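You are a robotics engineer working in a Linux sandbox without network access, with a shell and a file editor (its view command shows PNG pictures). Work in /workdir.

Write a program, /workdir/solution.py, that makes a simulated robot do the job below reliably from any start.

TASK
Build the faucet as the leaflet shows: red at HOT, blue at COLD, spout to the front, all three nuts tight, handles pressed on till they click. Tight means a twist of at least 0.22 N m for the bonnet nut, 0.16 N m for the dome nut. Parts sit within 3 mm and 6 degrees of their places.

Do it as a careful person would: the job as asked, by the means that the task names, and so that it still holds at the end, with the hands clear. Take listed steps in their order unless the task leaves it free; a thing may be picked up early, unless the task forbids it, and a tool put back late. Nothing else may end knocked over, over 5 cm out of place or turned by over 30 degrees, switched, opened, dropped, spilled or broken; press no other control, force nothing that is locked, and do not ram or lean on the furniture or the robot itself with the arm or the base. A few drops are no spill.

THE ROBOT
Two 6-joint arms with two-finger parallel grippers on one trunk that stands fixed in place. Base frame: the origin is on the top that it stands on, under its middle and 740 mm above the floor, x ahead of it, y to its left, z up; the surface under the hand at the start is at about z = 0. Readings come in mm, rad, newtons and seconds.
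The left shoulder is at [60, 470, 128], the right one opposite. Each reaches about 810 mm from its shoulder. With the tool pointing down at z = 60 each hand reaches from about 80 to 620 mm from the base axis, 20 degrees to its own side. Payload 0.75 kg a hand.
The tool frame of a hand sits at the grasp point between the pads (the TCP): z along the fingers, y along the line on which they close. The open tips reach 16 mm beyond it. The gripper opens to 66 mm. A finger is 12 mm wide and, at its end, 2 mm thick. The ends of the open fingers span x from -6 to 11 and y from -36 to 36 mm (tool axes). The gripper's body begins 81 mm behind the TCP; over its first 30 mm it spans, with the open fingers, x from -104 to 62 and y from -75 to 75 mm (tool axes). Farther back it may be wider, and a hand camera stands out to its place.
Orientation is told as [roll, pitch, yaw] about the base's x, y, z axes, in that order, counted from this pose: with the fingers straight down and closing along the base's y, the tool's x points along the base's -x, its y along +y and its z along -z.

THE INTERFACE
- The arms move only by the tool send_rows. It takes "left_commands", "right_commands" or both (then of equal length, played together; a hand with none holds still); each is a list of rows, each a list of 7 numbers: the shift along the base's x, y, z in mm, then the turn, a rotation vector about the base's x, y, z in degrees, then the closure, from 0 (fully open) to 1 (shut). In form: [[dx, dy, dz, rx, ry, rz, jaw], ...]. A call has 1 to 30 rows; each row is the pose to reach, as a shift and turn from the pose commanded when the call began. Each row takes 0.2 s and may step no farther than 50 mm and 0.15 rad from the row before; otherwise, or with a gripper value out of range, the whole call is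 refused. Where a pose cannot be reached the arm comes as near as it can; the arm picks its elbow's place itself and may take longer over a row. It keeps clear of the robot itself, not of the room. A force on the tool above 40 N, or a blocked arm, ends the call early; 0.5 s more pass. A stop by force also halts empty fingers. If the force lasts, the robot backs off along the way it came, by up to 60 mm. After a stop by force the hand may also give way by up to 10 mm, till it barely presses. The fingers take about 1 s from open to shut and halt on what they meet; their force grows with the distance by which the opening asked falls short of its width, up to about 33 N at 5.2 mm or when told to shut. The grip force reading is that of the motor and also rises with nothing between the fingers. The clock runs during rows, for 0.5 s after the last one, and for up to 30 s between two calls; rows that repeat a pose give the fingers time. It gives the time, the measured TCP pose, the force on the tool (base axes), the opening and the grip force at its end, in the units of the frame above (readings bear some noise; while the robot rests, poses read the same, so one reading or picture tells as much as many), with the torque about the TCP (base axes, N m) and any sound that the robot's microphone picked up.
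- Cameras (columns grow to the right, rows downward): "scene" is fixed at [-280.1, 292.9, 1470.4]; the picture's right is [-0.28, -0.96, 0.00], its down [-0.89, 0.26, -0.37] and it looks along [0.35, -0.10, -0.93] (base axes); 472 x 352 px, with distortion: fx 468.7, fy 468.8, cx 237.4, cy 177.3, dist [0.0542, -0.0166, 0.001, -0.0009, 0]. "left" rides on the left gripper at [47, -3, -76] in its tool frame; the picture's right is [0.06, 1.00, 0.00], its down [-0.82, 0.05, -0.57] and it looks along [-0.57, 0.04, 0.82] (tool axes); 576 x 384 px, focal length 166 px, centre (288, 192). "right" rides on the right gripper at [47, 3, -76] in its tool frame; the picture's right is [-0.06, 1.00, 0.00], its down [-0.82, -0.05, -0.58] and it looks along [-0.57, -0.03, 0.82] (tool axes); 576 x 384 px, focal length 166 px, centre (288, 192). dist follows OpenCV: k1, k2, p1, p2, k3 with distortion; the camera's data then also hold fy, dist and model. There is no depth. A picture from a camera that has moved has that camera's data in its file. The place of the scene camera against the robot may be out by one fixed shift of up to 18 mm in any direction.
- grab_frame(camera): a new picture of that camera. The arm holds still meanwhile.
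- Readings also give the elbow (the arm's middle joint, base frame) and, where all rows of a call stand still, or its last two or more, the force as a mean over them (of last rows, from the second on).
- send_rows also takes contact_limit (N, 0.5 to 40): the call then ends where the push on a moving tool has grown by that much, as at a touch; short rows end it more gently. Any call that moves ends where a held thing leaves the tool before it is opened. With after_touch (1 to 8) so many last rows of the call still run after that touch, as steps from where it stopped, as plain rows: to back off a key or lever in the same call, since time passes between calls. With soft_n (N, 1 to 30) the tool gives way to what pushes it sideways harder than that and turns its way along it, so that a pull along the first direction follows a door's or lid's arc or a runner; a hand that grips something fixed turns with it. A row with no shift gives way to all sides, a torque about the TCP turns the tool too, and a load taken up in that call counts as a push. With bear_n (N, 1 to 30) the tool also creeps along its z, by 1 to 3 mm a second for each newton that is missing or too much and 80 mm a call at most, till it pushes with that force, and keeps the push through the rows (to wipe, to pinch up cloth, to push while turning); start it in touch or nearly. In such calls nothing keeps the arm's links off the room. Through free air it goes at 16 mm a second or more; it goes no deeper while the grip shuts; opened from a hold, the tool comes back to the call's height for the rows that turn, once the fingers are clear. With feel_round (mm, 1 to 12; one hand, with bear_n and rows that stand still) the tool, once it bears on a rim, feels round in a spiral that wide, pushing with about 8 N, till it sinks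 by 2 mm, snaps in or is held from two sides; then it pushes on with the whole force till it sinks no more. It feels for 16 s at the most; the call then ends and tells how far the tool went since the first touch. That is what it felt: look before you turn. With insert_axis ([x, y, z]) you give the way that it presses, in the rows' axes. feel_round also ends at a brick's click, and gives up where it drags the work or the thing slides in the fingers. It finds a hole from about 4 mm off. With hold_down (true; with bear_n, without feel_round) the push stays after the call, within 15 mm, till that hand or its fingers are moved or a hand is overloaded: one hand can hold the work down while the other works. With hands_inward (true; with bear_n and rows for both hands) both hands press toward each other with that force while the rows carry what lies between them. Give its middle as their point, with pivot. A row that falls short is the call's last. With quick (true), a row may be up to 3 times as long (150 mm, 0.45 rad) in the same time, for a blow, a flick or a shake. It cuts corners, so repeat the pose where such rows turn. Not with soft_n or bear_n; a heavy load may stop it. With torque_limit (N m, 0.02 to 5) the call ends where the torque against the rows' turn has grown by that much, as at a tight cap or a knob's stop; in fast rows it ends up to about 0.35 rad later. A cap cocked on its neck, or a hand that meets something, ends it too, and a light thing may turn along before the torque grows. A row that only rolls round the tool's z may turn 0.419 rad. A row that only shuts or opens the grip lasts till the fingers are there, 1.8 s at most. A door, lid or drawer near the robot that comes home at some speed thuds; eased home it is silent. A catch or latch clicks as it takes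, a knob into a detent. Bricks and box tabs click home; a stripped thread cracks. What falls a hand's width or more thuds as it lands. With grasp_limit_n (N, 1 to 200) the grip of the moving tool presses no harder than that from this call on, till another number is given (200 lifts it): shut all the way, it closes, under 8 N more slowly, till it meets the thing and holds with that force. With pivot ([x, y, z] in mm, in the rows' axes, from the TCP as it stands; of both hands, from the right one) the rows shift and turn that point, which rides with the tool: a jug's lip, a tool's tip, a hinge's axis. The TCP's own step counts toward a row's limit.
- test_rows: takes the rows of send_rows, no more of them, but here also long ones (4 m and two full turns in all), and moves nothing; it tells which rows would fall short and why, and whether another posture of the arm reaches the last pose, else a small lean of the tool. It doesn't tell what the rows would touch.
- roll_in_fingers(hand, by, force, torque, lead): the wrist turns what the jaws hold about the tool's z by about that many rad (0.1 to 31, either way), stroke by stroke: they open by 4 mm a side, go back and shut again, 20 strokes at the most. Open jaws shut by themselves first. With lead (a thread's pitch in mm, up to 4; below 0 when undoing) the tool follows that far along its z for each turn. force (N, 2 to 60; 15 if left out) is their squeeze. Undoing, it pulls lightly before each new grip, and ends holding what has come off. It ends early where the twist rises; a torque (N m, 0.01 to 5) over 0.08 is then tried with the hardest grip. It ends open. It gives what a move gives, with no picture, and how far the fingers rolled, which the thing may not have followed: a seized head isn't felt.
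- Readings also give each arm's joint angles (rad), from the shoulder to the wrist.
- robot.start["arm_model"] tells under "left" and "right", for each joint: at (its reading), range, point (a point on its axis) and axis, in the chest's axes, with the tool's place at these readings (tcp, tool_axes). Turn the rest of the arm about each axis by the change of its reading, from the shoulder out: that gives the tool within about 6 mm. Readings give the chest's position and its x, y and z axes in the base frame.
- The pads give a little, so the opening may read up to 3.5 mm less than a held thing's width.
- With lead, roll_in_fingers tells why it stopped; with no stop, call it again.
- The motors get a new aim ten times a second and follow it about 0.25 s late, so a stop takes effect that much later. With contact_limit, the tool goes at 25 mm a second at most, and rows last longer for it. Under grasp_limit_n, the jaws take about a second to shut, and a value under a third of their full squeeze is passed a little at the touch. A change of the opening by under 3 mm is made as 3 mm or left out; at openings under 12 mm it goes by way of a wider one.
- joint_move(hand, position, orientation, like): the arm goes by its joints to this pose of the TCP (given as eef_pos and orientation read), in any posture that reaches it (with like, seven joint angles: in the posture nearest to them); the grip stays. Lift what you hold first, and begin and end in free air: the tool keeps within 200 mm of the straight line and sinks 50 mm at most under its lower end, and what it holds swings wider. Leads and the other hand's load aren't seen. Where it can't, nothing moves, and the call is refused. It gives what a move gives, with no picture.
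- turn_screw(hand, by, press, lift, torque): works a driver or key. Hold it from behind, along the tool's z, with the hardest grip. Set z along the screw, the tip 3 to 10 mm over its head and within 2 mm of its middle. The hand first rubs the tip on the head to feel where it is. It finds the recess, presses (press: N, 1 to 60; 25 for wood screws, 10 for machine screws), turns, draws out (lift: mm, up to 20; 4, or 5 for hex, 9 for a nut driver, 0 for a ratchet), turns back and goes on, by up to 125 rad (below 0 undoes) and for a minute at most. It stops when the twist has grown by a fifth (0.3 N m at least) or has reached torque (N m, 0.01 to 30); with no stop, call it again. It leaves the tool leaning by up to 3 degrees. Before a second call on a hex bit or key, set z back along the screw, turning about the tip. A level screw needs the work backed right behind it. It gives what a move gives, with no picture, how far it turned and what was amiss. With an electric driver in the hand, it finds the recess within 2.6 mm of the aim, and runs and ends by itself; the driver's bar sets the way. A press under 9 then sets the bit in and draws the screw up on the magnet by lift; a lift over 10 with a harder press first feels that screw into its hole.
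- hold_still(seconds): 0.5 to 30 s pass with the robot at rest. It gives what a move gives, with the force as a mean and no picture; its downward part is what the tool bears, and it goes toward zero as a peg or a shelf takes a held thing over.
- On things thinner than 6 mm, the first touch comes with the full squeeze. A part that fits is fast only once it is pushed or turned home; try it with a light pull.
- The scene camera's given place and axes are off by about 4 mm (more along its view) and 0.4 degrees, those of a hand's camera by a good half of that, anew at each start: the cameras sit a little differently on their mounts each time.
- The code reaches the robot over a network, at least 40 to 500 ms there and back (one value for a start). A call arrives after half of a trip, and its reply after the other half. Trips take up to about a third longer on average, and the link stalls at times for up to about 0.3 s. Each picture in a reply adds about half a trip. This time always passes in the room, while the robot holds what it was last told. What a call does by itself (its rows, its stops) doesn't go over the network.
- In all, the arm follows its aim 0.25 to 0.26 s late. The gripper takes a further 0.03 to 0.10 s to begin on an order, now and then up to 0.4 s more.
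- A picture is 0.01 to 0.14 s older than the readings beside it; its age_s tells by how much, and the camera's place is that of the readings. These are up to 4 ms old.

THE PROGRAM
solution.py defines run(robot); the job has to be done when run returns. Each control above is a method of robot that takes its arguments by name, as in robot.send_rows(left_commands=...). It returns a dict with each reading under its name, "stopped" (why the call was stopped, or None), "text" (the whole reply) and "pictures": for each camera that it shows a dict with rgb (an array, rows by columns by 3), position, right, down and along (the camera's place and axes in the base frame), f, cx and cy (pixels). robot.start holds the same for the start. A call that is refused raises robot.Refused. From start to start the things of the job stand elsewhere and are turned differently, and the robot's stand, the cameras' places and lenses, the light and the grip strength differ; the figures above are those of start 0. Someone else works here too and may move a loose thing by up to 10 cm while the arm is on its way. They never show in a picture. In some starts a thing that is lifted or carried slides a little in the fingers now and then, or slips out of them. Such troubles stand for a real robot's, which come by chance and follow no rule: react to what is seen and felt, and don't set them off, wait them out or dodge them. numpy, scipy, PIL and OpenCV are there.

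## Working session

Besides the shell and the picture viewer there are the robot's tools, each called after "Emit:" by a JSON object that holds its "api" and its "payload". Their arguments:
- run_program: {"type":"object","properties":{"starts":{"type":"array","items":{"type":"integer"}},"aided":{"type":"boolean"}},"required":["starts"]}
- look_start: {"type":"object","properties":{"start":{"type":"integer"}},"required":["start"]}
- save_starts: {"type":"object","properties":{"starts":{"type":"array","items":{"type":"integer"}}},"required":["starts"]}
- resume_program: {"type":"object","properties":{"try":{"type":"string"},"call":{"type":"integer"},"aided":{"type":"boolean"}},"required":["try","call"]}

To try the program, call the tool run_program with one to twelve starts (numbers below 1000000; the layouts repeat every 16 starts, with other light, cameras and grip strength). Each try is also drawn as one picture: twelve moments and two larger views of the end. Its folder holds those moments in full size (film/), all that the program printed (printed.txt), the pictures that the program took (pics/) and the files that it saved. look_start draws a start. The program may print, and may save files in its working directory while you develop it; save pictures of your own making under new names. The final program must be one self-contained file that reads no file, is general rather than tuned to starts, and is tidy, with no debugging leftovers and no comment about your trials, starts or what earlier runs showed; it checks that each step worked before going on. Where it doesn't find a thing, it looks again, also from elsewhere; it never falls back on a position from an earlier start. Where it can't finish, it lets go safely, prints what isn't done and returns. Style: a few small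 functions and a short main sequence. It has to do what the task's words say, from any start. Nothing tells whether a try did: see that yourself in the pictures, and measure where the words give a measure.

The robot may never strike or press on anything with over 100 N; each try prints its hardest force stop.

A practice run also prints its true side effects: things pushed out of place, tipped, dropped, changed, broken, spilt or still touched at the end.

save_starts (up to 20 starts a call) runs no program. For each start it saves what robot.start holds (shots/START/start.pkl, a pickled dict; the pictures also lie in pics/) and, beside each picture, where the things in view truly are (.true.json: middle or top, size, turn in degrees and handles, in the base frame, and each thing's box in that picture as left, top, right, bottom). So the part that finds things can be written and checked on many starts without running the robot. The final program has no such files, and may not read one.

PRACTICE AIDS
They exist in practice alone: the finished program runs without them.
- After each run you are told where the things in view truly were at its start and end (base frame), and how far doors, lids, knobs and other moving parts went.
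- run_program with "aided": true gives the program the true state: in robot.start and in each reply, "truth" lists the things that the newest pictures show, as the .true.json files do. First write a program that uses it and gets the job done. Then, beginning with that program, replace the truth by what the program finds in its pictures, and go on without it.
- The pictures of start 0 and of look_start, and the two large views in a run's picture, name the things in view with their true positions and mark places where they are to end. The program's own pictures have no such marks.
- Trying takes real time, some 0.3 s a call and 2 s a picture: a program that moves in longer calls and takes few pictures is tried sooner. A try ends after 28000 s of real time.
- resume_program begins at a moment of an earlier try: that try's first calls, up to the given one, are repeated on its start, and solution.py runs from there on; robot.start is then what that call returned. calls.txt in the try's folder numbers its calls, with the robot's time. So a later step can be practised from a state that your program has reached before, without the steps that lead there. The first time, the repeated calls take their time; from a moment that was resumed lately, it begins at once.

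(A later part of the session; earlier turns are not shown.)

Emit:
{"api": "run_program", "payload": {"starts": [192,208,224,240,207,223,239,255,194,210], "aided": true}}

```text
start 192: the program ran to its end; ended at 1614 s after 753 calls; force stops 0; side effects: none; picture: runs/029_start192/film.png
truly, at the start (base frame, mm): faucet base middle [120.0, 200.0, 63.0], turned 90.0 degrees; hot cartridge middle [197.0, 444.0, 24.0], turned 103.0 degrees; bell cover middle [280.0, 123.0, 14.0], turned 150.0 degrees; cold cartridge middle [267.0, 229.0, 24.0], turned -117.0 degrees; bell cover middle [363.0, 165.0, 14.0], turned -69.0 degrees; bearing ring middle [230.0, 490.0, 22.0], turned -102.0 degrees; swivel spout middle [338.0, 621.0, 16.0], turned -175.0 degrees; bonnet nut middle [144.0, -8.0, 8.0], turned -96.0 degrees; hot handle middle [449.0, -138.0, 13.0], turned -71.0 degrees; bonnet nut middle [337.0, -152.0, 8.0], turned -121.0 degrees; cold handle middle [355.0, -31.0, 13.0], turned -9.0 degrees; dome nut middle [534.0, -36.0, 11.0], turned -76.0 degrees; slotted lid middle [409.0, -513.0, 13.0], turned -88.0 degrees; mesh lid middle [409.0, -423.0, 13.0], turned -87.0 degrees; small-parts cup middle [389.0, -330.0, 50.0], turned -92.0 degrees; carrier frame middle [259.0, -550.0, 18.0], turned -90.0 degrees
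truly, at the end (base frame, mm): faucet base middle [117.0, 204.0, 63.0], turned 90.0 degrees; bell cover middle [117.0, 305.0, 74.0], turned 90.0 degrees; bell cover middle [117.0, 101.0, 74.0], turned 141.0 degrees; bearing ring middle [117.0, 204.0, 68.0], turned -13.0 degrees; swivel spout middle [209.0, 203.0, 113.0], turned 90.0 degrees; hot handle middle [117.0, 102.0, 105.0], turned 90.0 degrees; cold handle middle [117.0, 306.0, 105.0], turned -89.0 degrees; dome nut middle [117.0, 204.0, 125.0], turned 144.0 degrees; small-parts cup middle [389.0, -330.0, 50.0], turned -92.0 degrees; mesh lid middle [409.0, -423.0, 13.0], turned -87.0 degrees; cutlery cup middle [249.0, -330.0, 50.0], turned -88.0 degrees; faucet parts board middle [325.0, 505.0, 25.0], turned -102.0 degrees; slotted lid middle [409.0, -513.0, 13.0], turned -88.0 degrees; carrier frame middle [259.0, -550.0, 18.0], turned -90.0 degrees; cutlery cup middle [389.0, -232.0, 50.0], turned -93.0 degrees; cutlery cup middle [249.0, -232.0, 50.0], turned -89.0 degrees
Mishap with the spout: the fingers do not hold it
Mishap with the spout: the fingers do not hold it
The faucet is built.

start 208: the program ran to its end; ended at 2025 s after 805 calls; force stops 0; side effects: none; picture: runs/029_start208/film.png
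truly, at the start (base frame, mm): faucet base middle [120.0, 200.0, 63.0], turned 90.0 degrees; hot cartridge middle [197.0, 444.0, 24.0], turned 103.0 degrees; bell cover middle [280.0, 123.0, 14.0], turned 150.0 degrees; cold cartridge middle [267.0, 229.0, 24.0], turned -117.0 degrees; bell cover middle [363.0, 165.0, 14.0], turned -69.0 degrees; bearing ring middle [230.0, 490.0, 22.0], turned -102.0 degrees; swivel spout middle [338.0, 621.0, 16.0], turned -175.0 degrees; bonnet nut middle [144.0, -8.0, 8.0], turned -96.0 degrees; hot handle middle [449.0, -138.0, 13.0], turned -71.0 degrees; bonnet nut middle [337.0, -152.0, 8.0], turned -121.0 degrees; cold handle middle [355.0, -31.0, 13.0], turned -9.0 degrees; dome nut middle [534.0, -36.0, 11.0], turned -76.0 degrees; slotted lid middle [409.0, -513.0, 13.0], turned -88.0 degrees; mesh lid middle [409.0, -423.0, 13.0], turned -87.0 degrees; small-parts cup middle [389.0, -330.0, 50.0], turned -92.0 degrees; carrier frame middle [259.0, -550.0, 18.0], turned -90.0 degrees
truly, at the end (base frame, mm): faucet base middle [112.0, 202.0, 63.0], turned 90.0 degrees; bell cover middle [113.0, 304.0, 74.0], turned 59.0 degrees; bell cover middle [111.0, 100.0, 74.0], turned 154.0 degrees; bearing ring middle [112.0, 203.0, 68.0], turned -148.0 degrees; swivel spout middle [204.0, 201.0, 113.0], turned 89.0 degrees; hot handle middle [112.0, 100.0, 105.0], turned 90.0 degrees; cold handle middle [113.0, 304.0, 105.0], turned -90.0 degrees; dome nut middle [112.0, 202.0, 125.0], turned 133.0 degrees; small-parts cup middle [389.0, -330.0, 50.0], turned -92.0 degrees; faucet parts board middle [325.0, 505.0, 25.0], turned -102.0 degrees; mesh lid middle [409.0, -423.0, 13.0], turned -87.0 degrees; cutlery cup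 middle [249.0, -330.0, 50.0], turned -88.0 degrees; slotted lid middle [409.0, -513.0, 13.0], turned -88.0 degrees; carrier frame middle [259.0, -550.0, 18.0], turned -90.0 degrees; cutlery cup middle [389.0, -232.0, 50.0], turned -93.0 degrees; cutlery cup middle [249.0, -232.0, 50.0], turned -89.0 degrees
Mishap with the bonnet nut: stopped in row 4 (right hand): the held thing left the tool; the commanded pose is now the measured one
Mishap with the bonnet nut: it is no longer where it was
Mishap with the spout: the fingers do not hold it
Mishap with the spout: stopped in row 4 (left hand): the held thing left the tool; the commanded pose is now the measured one
Mishap with the hot handle: stopped in row 6 (right hand): the held thing left the tool; the commanded pose is now the measured one
The faucet is built.

start 224: the program ran to its end; ended at 1664 s after 749 calls; force stops 0; side effects: none; picture: runs/029_start224/film.png
truly, at the start (base frame, mm): faucet base middle [120.0, 200.0, 63.0], turned 90.0 degrees; hot cartridge middle [197.0, 444.0, 24.0], turned 103.0 degrees; bell cover middle [280.0, 123.0, 14.0], turned 150.0 degrees; cold cartridge middle [267.0, 229.0, 24.0], turned -117.0 degrees; bell cover middle [363.0, 165.0, 14.0], turned -69.0 degrees; bearing ring middle [230.0, 490.0, 22.0], turned -102.0 degrees; swivel spout middle [338.0, 621.0, 16.0], turned -175.0 degrees; bonnet nut middle [144.0, -8.0, 8.0], turned -96.0 degrees; hot handle middle [449.0, -138.0, 13.0], turned -71.0 degrees; bonnet nut middle [337.0, -152.0, 8.0], turned -121.0 degrees; cold handle middle [355.0, -31.0, 13.0], turned -9.0 degrees; dome nut middle [534.0, -36.0, 11.0], turned -76.0 degrees; slotted lid middle [409.0, -513.0,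 13.0], turned -88.0 degrees; mesh lid middle [409.0, -423.0, 13.0], turned -87.0 degrees; small-parts cup middle [389.0, -330.0, 50.0], turned -92.0 degrees; carrier frame middle [259.0, -550.0, 18.0], turned -90.0 degrees
truly, at the end (base frame, mm): faucet base middle [112.0, 204.0, 63.0], turned 89.0 degrees; bell cover middle [113.0, 306.0, 74.0], turned 59.0 degrees; bell cover middle [110.0, 101.0, 74.0], turned 140.0 degrees; bearing ring middle [111.0, 204.0, 68.0], turned -28.0 degrees; swivel spout middle [204.0, 203.0, 113.0], turned 90.0 degrees; hot handle middle [111.0, 102.0, 105.0], turned 179.0 degrees; cold handle middle [113.0, 306.0, 105.0], turned -90.0 degrees; dome nut middle [112.0, 204.0, 125.0], turned 149.0 degrees; small-parts cup middle [389.0, -330.0, 50.0], turned -92.0 degrees; mesh lid middle [409.0, -423.0, 13.0], turned -87.0 degrees; cutlery cup middle [249.0, -330.0, 50.0], turned -88.0 degrees; faucet parts board middle [325.0, 505.0, 25.0], turned -102.0 degrees; slotted lid middle [409.0, -513.0, 13.0], turned -88.0 degrees; carrier frame middle [259.0, -550.0, 18.0], turned -90.0 degrees; cutlery cup middle [389.0, -232.0, 50.0], turned -93.0 degrees; cutlery cup middle [249.0, -232.0, 50.0], turned -89.0 degrees
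The faucet is built.

start 240: the program ran to its end; ended at 1829 s after 813 calls; force stops 1, the hardest at 43 N; side effects: none; picture: runs/029_start240/film.png
truly, at the start (base frame, mm): faucet base middle [120.0, 200.0, 63.0], turned 90.0 degrees; hot cartridge middle [197.0, 444.0, 24.0], turned 103.0 degrees; bell cover middle [280.0, 123.0, 14.0], turned 150.0 degrees; cold cartridge middle [267.0, 229.0, 24.0], turned -117.0 degrees; bell cover middle [363.0, 165.0, 14.0], turned -69.0 degrees; bearing ring middle [230.0, 490.0, 22.0], turned -102.0 degrees; swivel spout middle [338.0, 621.0, 16.0], turned -175.0 degrees; bonnet nut middle [144.0, -8.0, 8.0], turned -96.0 degrees; hot handle middle [449.0, -138.0, 13.0], turned -71.0 degrees; bonnet nut middle [337.0, -152.0, 8.0], turned -121.0 degrees; cold handle middle [355.0, -31.0, 13.0], turned -9.0 degrees; dome nut middle [534.0, -36.0, 11.0], turned -76.0 degrees; slotted lid middle [409.0, -513.0, 13.0], turned -88.0 degrees; mesh lid middle [409.0, -423.0, 13.0], turned -87.0 degrees; small-parts cup middle [389.0, -330.0, 50.0], turned -92.0 degrees; carrier frame middle [259.0, -550.0, 18.0], turned -90.0 degrees
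truly, at the end (base frame, mm): faucet base middle [116.0, 211.0, 63.0], turned 89.0 degrees; bell cover middle [119.0, 313.0, 74.0], turned 58.0 degrees; bell cover middle [114.0, 110.0, 74.0], turned 141.0 degrees; swivel spout middle [208.0, 209.0, 113.0], turned 89.0 degrees; hot handle middle [114.0, 109.0, 105.0], turned -1.0 degrees; cold handle middle [119.0, 313.0, 105.0], turned 179.0 degrees; dome nut middle [116.0, 211.0, 125.0], turned -168.0 degrees; small-parts cup middle [389.0, -330.0, 50.0], turned -92.0 degrees; mesh lid middle [409.0, -423.0, 13.0], turned -87.0 degrees; faucet parts board middle [325.0, 505.0, 25.0], turned -102.0 degrees; cutlery cup middle [249.0, -330.0, 50.0], turned -88.0 degrees; slotted lid middle [409.0, -513.0, 13.0], turned -88.0 degrees; cutlery cup middle [389.0, -232.0, 50.0], turned -93.0 degrees; carrier frame middle [259.0, -550.0, 18.0], turned -90.0 degrees; cutlery cup middle [249.0, -232.0, 50.0], turned -89.0 degrees; carrier leaflet middle [628.0, -550.0, 133.0], turned -90.0 degrees
Mishap with the bonnet nut: it is no longer where it was
Mishap with the spout: stopped in row 9 (left hand): the held thing left the tool; the commanded pose is now the measured one
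Mishap with the spout: stopped in row 8 (left hand): the held thing left the tool; the commanded pose is now the measured one
Mishap with the cold handle: it is no longer where it was
The faucet is built.

start 207: the program ran to its end; ended at 1957 s after 832 calls; force stops 0; side effects: none; picture: runs/029_start207/film.png
truly, at the start (base frame, mm): faucet base middle [222.0, 56.0, 63.0], turned -179.0 degrees; hot cartridge middle [348.0, 210.0, 24.0], turned 17.0 degrees; bell cover middle [431.0, 147.0, 14.0], turned -153.0 degrees; cold cartridge middle [210.0, 485.0, 36.0], turned -12.0 degrees; bell cover middle [79.0, -88.0, 14.0], turned -142.0 degrees; bearing ring middle [254.0, 390.0, 22.0], turned -90.0 degrees; swivel spout middle [326.0, 580.0, 16.0], turned -161.0 degrees; bonnet nut middle [237.0, -48.0, 8.0], turned 165.0 degrees; hot handle middle [458.0, -185.0, 13.0], turned -75.0 degrees; bonnet nut middle [243.0, -196.0, 8.0], turned -97.0 degrees; cold handle middle [370.0, -66.0, 13.0], turned -45.0 degrees; dome nut middle [550.0, -135.0, 11.0], turned -61.0 degrees; small-parts cup middle [389.0, -380.0, 50.0], turned -92.0 degrees; mesh lid middle [409.0, -473.0, 13.0], turned -87.0 degrees; slotted lid middle [409.0, -563.0, 13.0], turned -88.0 degrees; cutlery cup middle [249.0, -380.0, 50.0], turned -88.0 degrees
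truly, at the end (base frame, mm): faucet base middle [221.0, 59.0, 63.0], turned -179.0 degrees; bell cover middle [322.0, 62.0, 74.0], turned -33.0 degrees; bell cover middle [120.0, 58.0, 74.0], turned -133.0 degrees; bearing ring middle [221.0, 58.0, 68.0], turned 137.0 degrees; swivel spout middle [220.0, 151.0, 113.0], turned -179.0 degrees; hot handle middle [323.0, 61.0, 105.0], turned 91.0 degrees; cold handle middle [120.0, 57.0, 105.0], turned 1.0 degrees; dome nut middle [221.0, 59.0, 125.0], turned -35.0 degrees; small-parts cup middle [389.0, -380.0, 50.0], turned -92.0 degrees; cutlery cup middle [249.0, -380.0, 50.0], turned -88.0 degrees; faucet parts board middle [344.0, 425.0, 25.0], turned -90.0 degrees; mesh lid middle [409.0, -473.0, 13.0], turned -87.0 degrees; cutlery cup middle [389.0, -282.0, 50.0], turned -93.0 degrees; cutlery cup middle [249.0, -282.0, 50.0], turned -89.0 degrees; slotted lid middle [409.0, -563.0, 13.0], turned -88.0 degrees; carrier frame middle [259.0, -600.0, 18.0], turned -90.0 degrees
Mishap with the bonnet nut: stopped in row 9 (left hand): the held thing left the tool; the commanded pose is now the measured one
Mishap with the spout: stopped in row 16 (left hand): the held thing left the tool; the commanded pose is now the measured one
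The faucet is built.

start 223: the program ran to its end; ended at 1637 s after 796 calls; force stops 0; side effects: none; picture: runs/029_start223/film.png
truly, at the start (base frame, mm): faucet base middle [222.0, 56.0, 63.0], turned -179.0 degrees; hot cartridge middle [348.0, 210.0, 24.0], turned 17.0 degrees; bell cover middle [431.0, 147.0, 14.0], turned -153.0 degrees; cold cartridge middle [210.0, 485.0, 36.0], turned -12.0 degrees; bell cover middle [79.0, -88.0, 14.0], turned -142.0 degrees; bearing ring middle [254.0, 390.0, 22.0], turned -90.0 degrees; swivel spout middle [326.0, 580.0, 16.0], turned -161.0 degrees; bonnet nut middle [237.0, -48.0, 8.0], turned 165.0 degrees; hot handle middle [458.0, -185.0, 13.0], turned -75.0 degrees; bonnet nut middle [243.0, -196.0, 8.0], turned -97.0 degrees; cold handle middle [370.0, -66.0, 13.0], turned -45.0 degrees; dome nut middle [550.0, -135.0, 11.0], turned -61.0 degrees; small-parts cup middle [389.0, -380.0, 50.0], turned -92.0 degrees; mesh lid middle [409.0, -473.0, 13.0], turned -87.0 degrees; slotted lid middle [409.0, -563.0, 13.0], turned -88.0 degrees; cutlery cup middle [249.0, -380.0, 50.0], turned -88.0 degrees
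truly, at the end (base frame, mm): faucet base middle [221.0, 55.0, 63.0], turned -176.0 degrees; bell cover middle [322.0, 60.0, 74.0], turned -165.0 degrees; cold cartridge middle [119.0, 48.0, 84.0], turned -25.0 degrees; bell cover middle [119.0, 48.0, 74.0], turned -138.0 degrees; bearing ring middle [221.0, 54.0, 68.0], turned 19.0 degrees; swivel spout middle [214.0, 146.0, 113.0], turned -176.0 degrees; hot handle middle [321.0, 61.0, 105.0], turned 94.0 degrees; cold handle middle [119.0, 48.0, 105.0], turned -86.0 degrees; dome nut middle [221.0, 55.0, 125.0], turned 28.0 degrees; small-parts cup middle [389.0, -380.0, 50.0], turned -92.0 degrees; cutlery cup middle [249.0, -380.0, 50.0], turned -88.0 degrees; faucet parts board middle [344.0, 425.0, 25.0], turned -90.0 degrees; mesh lid middle [409.0, -473.0, 13.0], turned -87.0 degrees; cutlery cup middle [389.0, -282.0, 50.0], turned -93.0 degrees; cutlery cup middle [249.0, -282.0, 50.0], turned -89.0 degrees; slotted lid middle [409.0, -563.0, 13.0], turned -88.0 degrees
The faucet is built.

start 239: the program ran to its end; ended at 1442 s after 723 calls; force stops 0; side effects: none; picture: runs/029_start239/film.png
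truly, at the start (base frame, mm): faucet base middle [222.0, 56.0, 63.0], turned -179.0 degrees; hot cartridge middle [348.0, 210.0, 24.0], turned 17.0 degrees; bell cover middle [431.0, 147.0, 14.0], turned -153.0 degrees; cold cartridge middle [210.0, 485.0, 36.0], turned -12.0 degrees; bell cover middle [79.0, -88.0, 14.0], turned -142.0 degrees; bearing ring middle [254.0, 390.0, 22.0], turned -90.0 degrees; swivel spout middle [326.0, 580.0, 16.0], turned -161.0 degrees; bonnet nut middle [237.0, -48.0, 8.0], turned 165.0 degrees; hot handle middle [458.0, -185.0, 13.0], turned -75.0 degrees; bonnet nut middle [243.0, -196.0, 8.0], turned -97.0 degrees; cold handle middle [370.0, -66.0, 13.0], turned -45.0 degrees; dome nut middle [550.0, -135.0, 11.0], turned -61.0 degrees; small-parts cup middle [389.0, -380.0, 50.0], turned -92.0 degrees; mesh lid middle [409.0, -473.0, 13.0], turned -87.0 degrees; slotted lid middle [409.0, -563.0, 13.0], turned -88.0 degrees; cutlery cup middle [249.0, -380.0, 50.0], turned -88.0 degrees
truly, at the end (base frame, mm): faucet base middle [221.0, 61.0, 63.0], turned -178.0 degrees; bell cover middle [323.0, 65.0, 74.0], turned -1.0 degrees; bell cover middle [120.0, 57.0, 74.0], turned -125.0 degrees; bearing ring middle [222.0, 60.0, 68.0], turned 138.0 degrees; swivel spout middle [218.0, 152.0, 113.0], turned -178.0 degrees; hot handle middle [323.0, 65.0, 105.0], turned 93.0 degrees; cold handle middle [120.0, 56.0, 105.0], turned 2.0 degrees; dome nut middle [221.0, 61.0, 125.0], turned -103.0 degrees; small-parts cup middle [389.0, -380.0, 50.0], turned -92.0 degrees; cutlery cup middle [249.0, -380.0, 50.0], turned -88.0 degrees; faucet parts board middle [344.0, 425.0, 25.0], turned -90.0 degrees; mesh lid middle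 [409.0, -473.0, 13.0], turned -87.0 degrees; cutlery cup middle [389.0, -282.0, 50.0], turned -93.0 degrees; cutlery cup middle [249.0, -282.0, 50.0], turned -89.0 degrees; slotted lid middle [409.0, -563.0, 13.0], turned -88.0 degrees; carrier frame middle [259.0, -600.0, 18.0], turned -90.0 degrees
The faucet is built.

start 255: the program ran to its end; ended at 1642 s after 770 calls; force stops 0; side effects: none; picture: runs/029_start255/film.png
truly, at the start (base frame, mm): faucet base middle [222.0, 56.0, 63.0], turned -179.0 degrees; hot cartridge middle [348.0, 210.0, 24.0], turned 17.0 degrees; bell cover middle [431.0, 147.0, 14.0], turned -153.0 degrees; cold cartridge middle [210.0, 485.0, 36.0], turned -12.0 degrees; bell cover middle [79.0, -88.0, 14.0], turned -142.0 degrees; bearing ring middle [254.0, 390.0, 22.0], turned -90.0 degrees; swivel spout middle [326.0, 580.0, 16.0], turned -161.0 degrees; bonnet nut middle [237.0, -48.0, 8.0], turned 165.0 degrees; hot handle middle [458.0, -185.0, 13.0], turned -75.0 degrees; bonnet nut middle [243.0, -196.0, 8.0], turned -97.0 degrees; cold handle middle [370.0, -66.0, 13.0], turned -45.0 degrees; dome nut middle [550.0, -135.0, 11.0], turned -61.0 degrees; small-parts cup middle [389.0, -380.0, 50.0], turned -92.0 degrees; mesh lid middle [409.0, -473.0, 13.0], turned -87.0 degrees; slotted lid middle [409.0, -563.0, 13.0], turned -88.0 degrees; cutlery cup middle [249.0, -380.0, 50.0], turned -88.0 degrees
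truly, at the end (base frame, mm): faucet base middle [221.0, 52.0, 63.0], turned -177.0 degrees; bell cover middle [323.0, 57.0, 74.0], turned -30.0 degrees; cold cartridge middle [120.0, 47.0, 84.0], turned -25.0 degrees; bell cover middle [120.0, 46.0, 74.0], turned -139.0 degrees; bearing ring middle [221.0, 51.0, 68.0], turned 138.0 degrees; swivel spout middle [216.0, 143.0, 113.0], turned -177.0 degrees; hot handle middle [323.0, 56.0, 105.0], turned 91.0 degrees; cold handle middle [120.0, 47.0, 105.0], turned -88.0 degrees; dome nut middle [221.0, 52.0, 125.0], turned -17.0 degrees; small-parts cup middle [389.0, -380.0, 50.0], turned -92.0 degrees; cutlery cup middle [249.0, -380.0, 50.0], turned -88.0 degrees; faucet parts board middle [344.0, 425.0, 25.0], turned -90.0 degrees; mesh lid middle [409.0, -473.0, 13.0], turned -87.0 degrees; cutlery cup middle [389.0, -282.0, 50.0], turned -93.0 degrees; cutlery cup middle [249.0, -282.0, 50.0], turned -89.0 degrees; slotted lid middle [409.0, -563.0, 13.0], turned -88.0 degrees
Mishap with the spout: stopped in row 3 (left hand): the held thing left the tool; the commanded pose is now the measured one
The faucet is built.

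start 194: the program ran to its end; ended at 1401 s after 754 calls; force stops 0; side effects: none; picture: runs/029_start194/film.png
truly, at the start (base frame, mm): faucet base middle [113.0, 257.0, 63.0], turned 5.0 degrees; hot cartridge middle [204.0, 410.0, 36.0], turned 32.0 degrees; bell cover middle [270.0, 87.0, 14.0], turned 142.0 degrees; cold cartridge middle [481.0, 107.0, 24.0], turned 55.0 degrees; bell cover middle [171.0, 122.0, 14.0], turned 149.0 degrees; bearing ring middle [253.0, 403.0, 22.0], turned -96.0 degrees; swivel spout middle [339.0, 366.0, 39.0], turned 8.0 degrees; bonnet nut middle [338.0, -38.0, 8.0], turned 94.0 degrees; hot handle middle [451.0, -159.0, 13.0], turned -70.0 degrees; bonnet nut middle [136.0, -145.0, 8.0], turned 35.0 degrees; cold handle middle [428.0, -22.0, 13.0], turned -55.0 degrees; dome nut middle [543.0, -69.0, 11.0], turned -81.0 degrees; small-parts cup middle [389.0, -380.0, 50.0], turned -92.0 degrees; mesh lid middle [409.0, -473.0, 13.0], turned -87.0 degrees; slotted lid middle [409.0, -563.0, 13.0], turned -88.0 degrees; cutlery cup middle [249.0, -380.0, 50.0], turned -88.0 degrees
truly, at the end (base frame, mm): faucet base middle [113.0, 264.0, 63.0], turned 3.0 degrees; bell cover middle [213.0, 269.0, 74.0], turned -3.0 degrees; bell cover middle [12.0, 260.0, 74.0], turned 121.0 degrees; bearing ring middle [112.0, 265.0, 68.0], turned -18.0 degrees; swivel spout middle [116.0, 173.0, 113.0], turned 2.0 degrees; hot handle middle [12.0, 259.0, 105.0], turned 95.0 degrees; cold handle middle [214.0, 269.0, 105.0], turned 93.0 degrees; dome nut middle [113.0, 264.0, 125.0], turned -81.0 degrees; small-parts cup middle [389.0, -380.0, 50.0], turned -92.0 degrees; cutlery cup middle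 [249.0, -380.0, 50.0], turned -88.0 degrees; faucet parts board middle [345.0, 430.0, 25.0], turned -96.0 degrees; mesh lid middle [409.0, -473.0, 13.0], turned -87.0 degrees; cutlery cup middle [389.0, -282.0, 50.0], turned -93.0 degrees; cutlery cup middle [249.0, -282.0, 50.0], turned -89.0 degrees; slotted lid middle [409.0, -563.0, 13.0], turned -88.0 degrees; carrier frame middle [259.0, -600.0, 18.0], turned -90.0 degrees
The faucet is built.

start 210: the program ran to its end; ended at 1443 s after 695 calls; force stops 0; side effects: none; picture: runs/029_start210/film.png
truly, at the start (base frame, mm): faucet base middle [113.0, 257.0, 63.0], turned 5.0 degrees; hot cartridge middle [204.0, 410.0, 36.0], turned 32.0 degrees; bell cover middle [270.0, 87.0, 14.0], turned 142.0 degrees; cold cartridge middle [481.0, 107.0, 24.0], turned 55.0 degrees; bell cover middle [171.0, 122.0, 14.0], turned 149.0 degrees; bearing ring middle [253.0, 403.0, 22.0], turned -96.0 degrees; swivel spout middle [339.0, 366.0, 39.0], turned 8.0 degrees; bonnet nut middle [338.0, -38.0, 8.0], turned 94.0 degrees; hot handle middle [451.0, -159.0, 13.0], turned -70.0 degrees; bonnet nut middle [136.0, -145.0, 8.0], turned 35.0 degrees; cold handle middle [428.0, -22.0, 13.0], turned -55.0 degrees; dome nut middle [543.0, -69.0, 11.0], turned -81.0 degrees; small-parts cup middle [389.0, -380.0, 50.0], turned -92.0 degrees; mesh lid middle [409.0, -473.0, 13.0], turned -87.0 degrees; slotted lid middle [409.0, -563.0, 13.0], turned -88.0 degrees; cutlery cup middle [249.0, -380.0, 50.0], turned -88.0 degrees
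truly, at the end (base frame, mm): faucet base middle [112.0, 268.0, 63.0], turned 4.0 degrees; bell cover middle [213.0, 276.0, 74.0], turned -1.0 degrees; bell cover middle [11.0, 262.0, 74.0], turned 170.0 degrees; bearing ring middle [112.0, 269.0, 68.0], turned 166.0 degrees; swivel spout middle [117.0, 177.0, 113.0], turned 3.0 degrees; hot handle middle [11.0, 261.0, 105.0], turned 95.0 degrees; cold handle middle [213.0, 276.0, 105.0], turned 94.0 degrees; dome nut middle [112.0, 268.0, 125.0], turned -114.0 degrees; small-parts cup middle [389.0, -380.0, 50.0], turned -92.0 degrees; cutlery cup middle [249.0, -380.0, 50.0], turned -88.0 degrees; faucet parts board middle [342.0, 430.0, 25.0], turned -96.0 degrees; mesh lid middle [409.0, -473.0, 13.0], turned -87.0 degrees; cutlery cup middle [389.0, -282.0, 50.0], turned -93.0 degrees; cutlery cup middle [249.0, -282.0, 50.0], turned -89.0 degrees; slotted lid middle [409.0, -563.0, 13.0], turned -88.0 degrees; carrier frame middle [259.0, -600.0, 18.0], turned -90.0 degrees
The faucet is built.
```

```bash
cd /workdir && ls && wc -l src/* && cat build.sh final.sh && cat /tmp/ss.py && cat f.sh
```

```text
ba.py
ba9.pkl
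bak
build.sh
cal
dbg.py
det.py
det2.py
det3.py
dev.py
drop.py
e1.py
exp.py
f.sh
final.sh
fit9.pkl
fitk.py
fr.py
jt.py
kin.py
lib.py
log.pkl
m1.py
mkworld.py
mock.py
moved.py
off.py
pics
plantest.py
pr.sh
py
rec.py
runs
sfm.py
sfm5.pkl
sfm5.txt
sfm9.pkl
shots
show.py
solution.py
src
start0
stats.py
sub.py
tools.py
toss.py
trace.txt
under.py
v
   134 src/a_geometry.py
   187 src/b_arm.py
    95 src/c0_view.py
   138 src/c1_shapes.py
    62 src/c2_models.py
   120 src/c4_fit.py
   173 src/c5_find.py
   104 src/c6_calib.py
   162 src/c7_world.py
    60 src/c8_astray.py
    39 src/d_tour.py
   341 src/e_plan.py
   172 src/f_watch.py
   358 src/g_hands.py
   136 src/h_job.py
  2281 total
#!/bin/bash
# ./build.sh [extra files]: lib.py = sources, solution.py = sources + extras
cd /workdir; cat src/*.py > lib.py; cat lib.py "$@" > solution.py
#!/bin/bash
# builds the tidy solution.py (no dev lines)
cd /workdir; cat src/*.py | sed '/#dev$/d' | python3 -c "import sys; print(sys.stdin.read().rstrip())" > solution.py
import glob,re
for d in sorted(glob.glob('runs/02[3-8]*')):
    L=open(d+'/trace.txt').read().split('\n'); out=[]
    for i,l in enumerate(L):
        if 'move: spout' in l:
            m=re.search(r'spout (\w+) cost (\S+) at .* to \[(.*)\] tilts (\d+) (\d+)',l); z=float(m[3].split()[2])
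            j=next((k for k in range(i+1,len(L)) if 'move:' in L[k]),len(L)); seg=L[i:j]
            lows=sum('lower:' in a and 'lower:' not in ''.join(seg[max(k-3,0):k]) for k,a in enumerate(seg))
            out.append((f'{m[1][0]} c{m[2]} z{z:.0f} t{m[4]}/{m[5]} n{lows}'+' MIS'*any('mishap' in a for a in seg),int(m[5])>25 or z<60 or lows>1))
    if any(o[1] for o in out): print(d[5:],int(d.split('start')[1])%16,' | '.join(o[0] for o in out))
# f <run> <fromcall> <tocall> [width]
f () { awk -v a=$2 -v b=$3 '{n=substr($1,2)+0; if(substr($1,1,1)=="#") c=n; if(c>=a&&c<=b) print}' runs/${1/_/_start}/trace.txt | grep -v '!! hardest press' | sed 's/score //; s/true-seen/ts/' | cut -c1-${4:-170}; }
```

```bash
cd /workdir && cat src/g_hands.py src/h_job.py
```

```text
# ------------------------------------------------------- picking and placing

def reach_for(world, part, take):
    """Brings the open hand down round a part, looking on the way. Returns the part as seen."""
    arm, grasp, rest = take.arm, np.linalg.inv(part.pose) @ take.tool, world.without(part)
    arm.closure = 1 - take.opening / OPEN
    travel(world, arm, backed(take.tool, 50))
    world.forget(part)
    views = []
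    for back in (22, 7):
        views.append(arm.look())
        part = see_loose(rest, part, views if part.name == "spout" else views[-1:])
        trace("loose", views[-1], part)  #dev
        if not is_sure(part) and part.score[0] < 0.55:
            must(arm.slide(backed(arm.goal, 25)))
            raise Trouble("it is no longer where it was")
        must(arm.slide(backed(part.pose @ grasp, back), step=10))
    arm.settle(1.2, 3)
    must(arm.slide(part.pose @ grasp, step=3))
    arm.settle(1.4, 2)
    if apply(part.pose, part.shape.points)[:, 2].max() - apply(arm.goal, TIP * UP)[2] < 3.6:
        must(arm.slide(shifted(arm.goal, -4 * UP), step=1.5))
    return part


def holds(arm, name):
    kind = kind_of(name)
    return arm.shut and 0.55 * kind.width < arm.gap < kind.width + kind.slack


def check_hold(arm, name):
    if not holds(arm, name):
        raise Trouble("the fingers do not hold it")


def grasp_part(world, arm, part):
    """Shuts the fingers on a part, which the other hand then lets go. Returns it in the tool's frame."""
    must(arm.set_gap(0))
    trace("shut", arm)  #dev
    check_hold(arm, part.name)
    if world.other_than(arm).shut:
        let_go(world.other_than(arm), OPEN)
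    held = np.linalg.inv(arm.pose) @ part.pose
    return part.moved(shifted(held, [0, -apply(held, kind_of(part.name).pinch)[1], 0]))


def lift_up(world, arm, held):
    """Lifts a gripped part and looks how it sits in the fingers."""
    must(arm.slide(shifted(arm.goal, (50 if held.name == "spout" else 35) * UP), step=8))
    check_hold(arm, held.name)
    see_held(world, arm.look(), held)


def tool_for(held, move, lift=0.0):
    """The tool pose, near the planned one, that brings a held part to a height over its goal."""
    goal, planned, turns = move.aim, move.put.tool[:3, :3], kind_of(held.name).turns
    axes = swivel(planned @ held.axis, goal.axis) @ planned
    if turns < 24:
        spin = heading(goal.pose[:3, :3].T @ axes @ held.pose[:3, 0])
        axes = turn(-wrap(spin, 2 * np.pi / turns) * goal.axis) @ axes
    return frame(goal.at + lift * UP - axes @ held.at, axes)


def let_go(arm, opening):
    """Eases off, opens the fingers and draws them back."""
    arm.follow([arm.joints], firm=False)
    arm.set_gap(opening)
    must(arm.slide(backed(arm.goal, 50), step=12))


def set_down(world, move, held):
    """Puts a held part on the table: as planned or, if the arm cannot turn it that way, as it hangs in the fingers.

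    A part that does not stand upright may roll or tip, and has to be found anew."""
    arm = move.put.arm
    if any(posture(arm.side, tool_for(held, move, lift)) is None for lift in (40, 0)):
        pose = move.put.tool @ held.pose
        move.goal = held.moved(shifted(pose, -apply(pose, held.shape.points)[:, 2].min() * UP))
    travel(world, arm, tool_for(held, move, 40), held)
    check_hold(arm, held.name)
    see_held(world, arm.look(), held)
    must(arm.slide(tool_for(held, move, 9), step=12))
    arm.settle(2, 2)
    for lift in (4, 1, -2):
        must(arm.slide(tool_for(held, move, lift), step=1.5))
        if arm.pose[2, 3] < tool_for(held, move, 0.5)[2, 3]:
            break
    trace("set down", arm)  #dev
    check_hold(arm, held.name)
    part = held.moved(shifted(move.goal.pose, (apply(arm.pose, held.at) - move.goal.at) * [1, 1, 0]))
    world.loose.append(part)
    let_go(arm, move.put.opening)
    if part.axis[2] < 0.99:
        world.forget(part)


def check_carry(world, move, held):
    """Looks how the part sits in the fingers and where the base is. Returns the part's offset from its aim."""
    view, place = move.put.arm.look(), np.linalg.inv(world.base.pose) @ move.goal.pose
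    check_hold(move.put.arm, held.name)
    watch_base(world, view, held.moved(view.tool @ held.pose))
    see_held(world, view, held)
    move.goal.pose = world.base.pose @ place
    trace("offset", apply(view.tool, held.at) - move.aim.at)  #dev
    return apply(view.tool, held.at) - move.aim.at


def line_up(world, move, held):
    """Brings a held part from above its place to rest just over the close fit, by sight."""
    arm, kind = move.put.arm, kind_of(held.name)
    check_carry(world, move, held)
    if kind.clear > kind.entry:
        must(arm.slide(tool_for(held, move, kind.clear + 6 - kind.home)))
        arm.settle(2, 2)
    for _ in range(3):
        must(arm.slide(tool_for(held, move, kind.entry + 4 - kind.home), step=6))
        arm.settle(0.7, 4)
        if np.hypot(*check_carry(world, move, held)[:2]) < 1:
            break


def rock(arm):
    """Circles the tool, wider and wider, until what it holds sinks in. Returns whether it did."""
    centre = arm.goal
    for radius in (1.5, 2.5, 3.5):
        must(arm.follow([inverse(arm.side, shifted(centre, radius * out)) for out in (*circle(8), np.zeros(3))]))
        trace("rock", arm)  #dev
        if arm.lag < 2.5:
            return True
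    return False


def has_swivelled(world, arm, spout):
    """Whether the held spout's hub is seen to stay behind as the hand goes down."""
    seen = spout.moved(spout.pose)
    see_held(world, arm.look(), seen)
    return (arm.pose @ seen.pose)[2, 0] < -0.1


def lower(world, move, held):
    """Lowers a held part over its place for as long as it goes and the hand has room."""
    arm, kind, spout = move.put.arm, kind_of(held.name), held.name == "spout"
    lifts = [*np.arange(kind.entry - kind.home, max(kind.entry - kind.home - 10, 0), -3.0)]
    lowest, gap, home = kind.caught - kind.home - 10 if spout else 0, arm.gap, tool_for(held, move)
    for lift in (*lifts, *np.linspace(lifts[-1], lowest, int((lifts[-1] - lowest) / 6) + 2)[1:]):
        pose = shifted(home, lift * UP)
        if kind.home + lift < kind.caught - 4 and room_around(world, arm.side, [inverse(arm.side, pose)], arm.gap).min() < -1:
            break
        must(arm.slide(pose, step=2))
        trace("lower", arm)  #dev
        if abs(arm.gap - gap) > 1 or (spout and has_swivelled(world, arm, held)):
            break
        if arm.lag > 3.5 and (kind.home + lift + arm.lag < kind.caught + 0.5 or not rock(arm)):
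            break


def put_on(world, move, held):
    """Puts a held part on the base, and lets go once it is caught there."""
    arm, kind, spout = move.put.arm, kind_of(held.name), held.name == "spout"
    travel(world, arm, tool_for(held, move, kind.clear + 16 - kind.home), held)
    for attempt in range(4):
        move.dip = (0.04 + 0.015 * attempt) * spout
        line_up(world, move, held)
        lower(world, move, held)
        offset = check_carry(world, move, held)
        if arm.clicked or (kind.home + offset[2] < kind.caught + 1.5 and np.hypot(*offset[:2]) < (14 if spout else 3)):
            world.mounted.append(move.goal)
            return let_go(arm, move.put.opening)
        must(arm.slide(shifted(arm.goal, (kind.clear + 14 - kind.home - offset[2] + arm.lag) * UP), step=5))
    raise Trouble("it does not go on")


def hand_over(world, move, held, receive):
    """Offers a held part to the other hand, which takes it and stands it on the table."""
    arm, grasp = move.put.arm, np.linalg.inv(move.goal.pose) @ receive.tool
    travel(world, arm, move.put.tool, held)
    check_hold(arm, held.name)
    see_held(world, arm.look(), held)
    part = held.moved(arm.pose @ held.pose)
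    receive.tool = part.pose @ grasp
    onward = way_out(world, part, receive)
    if onward.goal is part:
        raise Trouble("there is no place to stand it")
    world.loose.append(part)
    try:
        carry(world, part, onward, set_down)
    finally:
        world.loose[:] = [thing for thing in world.loose if thing is not part]


def put_aside(world, part, take, held):
    """Frees the hand of a part after a mishap: on open table if it can, or else on whatever is under it."""
    arm = take.arm
    for _ in range(3):
        if holds(arm, part.name):
            arm.setbacks.append(arm.pose)
            arm.slide(shifted(arm.goal, 30 * UP), step=6)
            see_held(world, arm.look(), held)
            with suppress(Trouble):
                set_down(world, way_out(world, part, take), held)
    if holds(arm, part.name):
        arm.slide(shifted(arm.goal, -apply(arm.goal @ held.pose, held.shape.points)[:, 2].min() * UP), step=5, contact_limit=8)


def carry(world, part, move, deliver):
    """Picks a part up and has it delivered. After a mishap the hand is left empty."""
    arm, held = move.take.arm, None
    part = reach_for(world, part, move.take)
    try:
        held = grasp_part(world, arm, part)
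        lift_up(world, arm, held)
        deliver(world, move, held)
    except Trouble:
        if held and holds(arm, part.name):
            put_aside(world, part, move.take, held)
        elif arm.shut and deliver is put_on and np.hypot(*(arm.pose - move.put.tool)[:2, 3]) < 30:
            world.mounted.append(move.goal)
        if arm.shut:
            world.last_seen[part.name] = arm.pose[:3, 3]
            let_go(arm, min(max(move.take.opening, arm.gap + 8), OPEN))
        raise


def pull_clear(world, part):
    """Drags a part that lies too close to something for a proper grasp toward open table, with the spout out of the way."""
    x, y, _ = apply(np.linalg.inv(world.base.pose), part.middle)
    for other in world.mounted:
        if other.name == "spout" and abs(x) < 90 and -250 < y < 0:
            straighten(world, other, np.copysign(0.7, -x))
    rest, skin = world.without(part), apply(part.pose, part.shape.points)
    middle = apply(part.pose, kind_of(part.name).pinch) if part.name == "spout" else part.middle
    shift = max(45 * circle(16), key=lambda shift: np.minimum(rest.depth(np.linspace(middle, middle + shift, 5)), 50).mean()
                - 0.1 * np.linalg.norm(middle + shift - [300, 100, 0]))
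    tips = frame([*middle[:2], skin[:, 2].min() + 4])
    try:
        drag(world, [tips @ frame(axes=turn_z(yaw) @ turn_y(pitch)) @ fingertips_at((0, 0, 0), 0)
                     for yaw in YAWS for pitch in (-0.4, 0, 0.4)], min(2 * part.shape.size + 8, OPEN), frame(shift))
    finally:
        world.forget(part)


def bring(world, goal):
    """Makes one move of a part toward its goal on the base, finding the part first if need be."""
    while world.missing(goal.name):
        search(world, goal.name)
    part = max((part for part in world.loose if part.name == goal.name), key=lambda part: part.at[1])
    if upside_down(part):
        move, receive = plan_hand_over(world, part)
        deliver = partial(hand_over, receive=receive)
    else:
        move = plan_move(world, part, goal)
        deliver = put_on if move and move.goal is goal else set_down
    if not move:
        return pull_clear(world, part)
    trace("move", goal.name, move)  #dev
    carry(world, part, move, deliver)


# ------------------------------------------- screwing, pressing and shifting

PITCH = 1.5


def free_rolls(world, arm, pose, gap):
    """The widest range through which the hand can roll at an upright tool pose."""
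    q, rolls = inverse(arm.side, pose), np.linspace(-2.85, 2.85, 39)
    free = room_around(world, arm.side, [np.r_[q[:5], roll] for roll in rolls], gap).min(1) > 0
    free &= within_limits(np.r_[q[:5], 0]) and q[2] > STRETCHED
    runs = [[roll for roll, _ in run] for ok, run in itertools.groupby(zip(rolls, free), key=lambda pair: pair[1]) if ok]
    widest = max(runs, key=len, default=[0.0])
    return widest[0], widest[-1]


def wind_up(arm, torque):
    """Turns on in small steps for as long as the twist builds up. Returns whether it reached the torque."""
    for count in range(12):
        arm.roll(min(arm.planned[5] + 0.018, 3.03), firm=False, rest=2)
        trace("wind", arm)  #dev
        if arm.twist > torque or (count >= 2 and arm.twist < 0.13):
            break
    return arm.twist > torque


def stroke(arm, brisk, end, torque):
    """Turns what the fingers hold, slowly from one wrist angle on, up to another. Returns whether it got tight."""
    for angle, step in ((min(brisk, end), 0.13), (end, 0.05)):
        while arm.planned[5] < angle - 0.01:
            if (arm.roll(angle, step, firm=False, torque_limit=0.15) or arm.twist > 0.15) and wind_up(arm, torque):
                return True
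    return False


def tighten(world, nut, lift):
    """Screws a nut down from a height over its place, stroke by stroke. Returns whether it took its torque."""
    kind, turned, needed = kind_of(nut.name), 0.0, lift / PITCH * 2 * np.pi
    opening = kind.width + 12

    def grip_pose():
        return frame(nut.at + (TIP + 3.5 + max((needed - turned) * PITCH / (2 * np.pi) - 2, 1)) * UP, DOWN)

    arm = max(world.arms, key=lambda arm: np.ptp(free_rolls(world, arm, grip_pose(), opening)))
    start, end = free_rolls(world, arm, grip_pose(), opening)
    if end - start < 0.5:
        raise Trouble("there is no room to turn it")
    arm.closure = 1 - opening / OPEN
    travel(world, arm, backed(forward(arm.side, np.r_[inverse(arm.side, grip_pose())[:5], start]), 40))
    tight = False
    while not tight and turned < needed + 15:
        must(arm.roll(start))
        watch_base(world, arm.look())
        must(arm.slide(forward(arm.side, np.r_[inverse(arm.side, grip_pose())[:5], start]), step=8))
        arm.settle(1.1, 3)
        must(arm.set_gap(0))
        trace("stroke grip", arm)  #dev
        if not holds(arm, nut.name):
            break
        tight = stroke(arm, start + needed - turned - 5, end, kind.torque)
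        turned += arm.joints[5] - start
        trace("stroke", arm, turned)  #dev
        arm.follow([arm.joints], firm=False)
        arm.set_gap(opening)
    let_go(arm, opening)
    return tight


def press(world, part, lift, force):
    """Presses a part down with the fingertips until it clicks or the push has grown by the force. Returns whether it clicked."""
    top, gap = kind_of(part.name).top
    routes = [[fingertips_at(part.at + (top + by) * UP, yaw) for by in (lift + 25, lift + 6, 4)] for yaw in YAWS]
    arm, (high, near, home) = easiest(world.without(part), routes, gap)
    arm.closure = 1 - gap / OPEN
    travel(world, arm, high)
    must(arm.slide(near))
    arm.settle(1, 3)
    limit, stop = min(arm.push + force, 36), None
    while not (arm.clicked or stop) and arm.push < limit and arm.lag < force and arm.pose[2, 3] > home[2, 3] - 12:
        stop = arm.slide(shifted(arm.goal, (-3 if arm.push < limit - 12 else -1.5) * UP), step=1.6)
        trace("press", arm)  #dev
    must(arm.slide(high, step=8))
    return arm.clicked


def drag(world, tools, opening, change):
    """Grips a thing by the easiest of some tool poses and moves it over its support. Returns how far the hand came."""
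    arm, (tool, high, _) = easiest(world, [[tool, backed(tool, 60), backed(change @ tool, 60)] for tool in tools], opening)
    arm.closure = 1 - opening / OPEN
    travel(world, arm, high)
    must(arm.slide(tool, step=10))
    arm.settle(1.2, 3)
    must(arm.set_gap(0))
    start = arm.pose
    arm.slide(change @ start, step=2)
    trace("drag", arm)  #dev
    shift = (arm.pose - start)[:3, 3] * [1, 1, 0]
    let_go(arm, opening)
    return shift


# ------------------------------------------------------------------ the job

def survey(arms, rise):
    """Looks over the table with both hands, calibrates them on what they see, and finds the things."""
    must(arms[1].swing(inverse("right", PARKED["right"])))
    views = tour(arms[0], rise) + tour(arms[1], rise)
    matches = shared_rays(views)
    calibrate(arms, views, matches)
    large = [thing.moved(shifted(thing.pose, -thing.at[2] * UP)) for thing in (find_base(views), find_board(views))]
    world = World(arms, views, *calibrate(arms, views, matches, large, ((0.003, 4), (0.002, 2), (0.002, 1))))
    trace("base score", rate(world.base, views), rate(world.board, views))  #dev
    if rate(world.base, views)[0] < 0.45:
        raise Trouble("the base is not in sight")
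    take_stock(world, views)
    trace("survey", world)  #dev
    return world


def get_bearings(arms):
    for rise in (0, 25, -15):
        try:
            return survey(arms, rise)
        except Trouble as trouble:
            print(f"Looking again: {trouble}")
    raise Lost("the faucet base was not found")


def place_of(world, name, x):
    """A part as it is to sit on the base, facing the front."""
    return Thing(name, world.base.pose @ frame((x, 0, kind_of(name).home), turn_z(-np.pi / 2)))


def make_room(world):
    """Slides the base a little by its post if the spout would otherwise touch something."""
    for _ in range(2):
        spout, rest = place_of(world, "spout", 0), world.without(world.base, *world.mounted)
        pipe, block = apply(spout.pose, spout.shape.points[::5]), apply(world.base.pose, world.base.shape.solids[0].outline(8)[0])
        if rest.depth(pipe).min() > 6:
            return
        shift = max((far * out for far in (10, 18, 26, 34) for out in circle(24)), key=lambda shift: min(
            rest.depth(pipe + shift).min(), 18) + min(rest.depth(block - 12 * UP + shift).min(), 6) - 0.1 * np.linalg.norm(shift))
        tools = [fingertips_at(world.base.at + 72 * UP, yaw) for yaw in YAWS]
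        moved = drag(world, [tool for tool in tools if abs(tool[:3, 1] @ unit(shift)) > 0.8], 50, frame(shift))
        world.place_base(world.base.moved(shifted(world.base.pose, moved)))
        for _ in range(2):
            watch_base(world, look_from(world, world.base.at + 60 * UP, 40, 130))


def straighten(world, part, aside=0.0):
    """Swivels the spout or a handle on its post until it faces the front, or so far aside. Returns it as seen then."""
    at, spins = ((110, 0, 44), (0, 180)) if part.name == "spout" else ((0, 0, 8), (45, 135, 225, 315))
    for _ in range(7):
        seen = inspect(world, part)
        start = frame(part.at, turn_z(heading(seen.pose[:3, 0])))
        miss = aside - heading(place_of(world, part.name, 0).pose[:3, :3].T @ start[:3, 0])
        if abs(miss) < np.radians(2.8):
            return seen
        end = start @ frame(axes=turn_z(np.clip(miss, -0.3, 0.3)))
        tools = [start @ frame(at, turn_y(pitch)) @ fingertips_at((0, 0, 0), np.radians(spin)) for spin in spins for pitch in (0, -0.35, 0.35)]
        drag(world.without(part), tools, 44, end @ np.linalg.inv(start))
        part.pose = end
    raise Trouble("it does not swivel to where it should")


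def seat(world, part):
    """Screws or presses a part home, and sees or hears that it is."""
    kind = kind_of(part.name)
    fast = not kind.torque and part.name != "spout"
    for attempt in range(4):
        lift = (straighten if fast and kind.turns < 24 else inspect)(world, part).at[2] - part.at[2]
        if "handle" in part.name:
            if any(arm.clicked for arm in world.arms) or press(world, part, lift, 40):
                return
        elif fast and lift < 2.6 + 0.5 * attempt:
            return
        elif kind.torque:
            fast = tighten(world, part, lift)
        else:
            press(world, part, lift, 14)
            fast = True
    raise Lost(f"the {part.name} does not go home")


def install(world, name, x):
    """Does one step of the leaflet, and tries again after a mishap."""
    part = None
    for arm in world.arms:
        arm.clicked = False
    for _ in range(8):
        try:
            if world.base_astray:
                find_base_again(world)
            for _ in range(4):
                if part not in world.mounted:
                    part = place_of(world, name, x)
                    bring(world, part)
            if part not in world.mounted:
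                raise Trouble("it cannot be brought to the base")
            return seat(world, part)
        except Trouble as trouble:
            print(f"Mishap with the {name}: {trouble}")
            trace("mishap", name, trouble)  #dev
            for arm in world.arms:
                arm.setbacks.append(arm.goal)
    raise Lost(f"the {name} could not be fitted")


STEPS = [("hot cartridge", -SEAT_SPACING), ("cold cartridge", SEAT_SPACING), ("bonnet nut", -SEAT_SPACING), ("bonnet nut", SEAT_SPACING),
         ("bell cover", -SEAT_SPACING), ("bell cover", SEAT_SPACING), ("bearing ring", 0), ("spout", 0), ("dome nut", 0),
         ("hot handle", -SEAT_SPACING), ("cold handle", SEAT_SPACING)]
COUNTS = Counter(name for name, _ in STEPS)


def withdraw(world):
    for arm in world.arms:
        try:
            park(world, arm)
        except Trouble as trouble:
            print(f"The {arm.side} hand stays where it is: {trouble}")


def run(robot):
    world, to_do = None, list(STEPS)
    try:
        world = get_bearings([Arm(robot, "left"), Arm(robot, "right")])
        for name, x in STEPS:
            if name == "bearing ring":
                make_room(world)
            install(world, name, x)
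            to_do.pop(0)
        straighten(world, next(part for part in world.mounted if part.name == "spout"))
        print("The faucet is built.")
    except (Trouble, Lost, robot.Refused) as trouble:
        print(f"Stopped: {trouble}. Not done: {', '.join(name for name, _ in to_do) or 'turning the spout to the front'}.")
    if world:
        withdraw(world)
```

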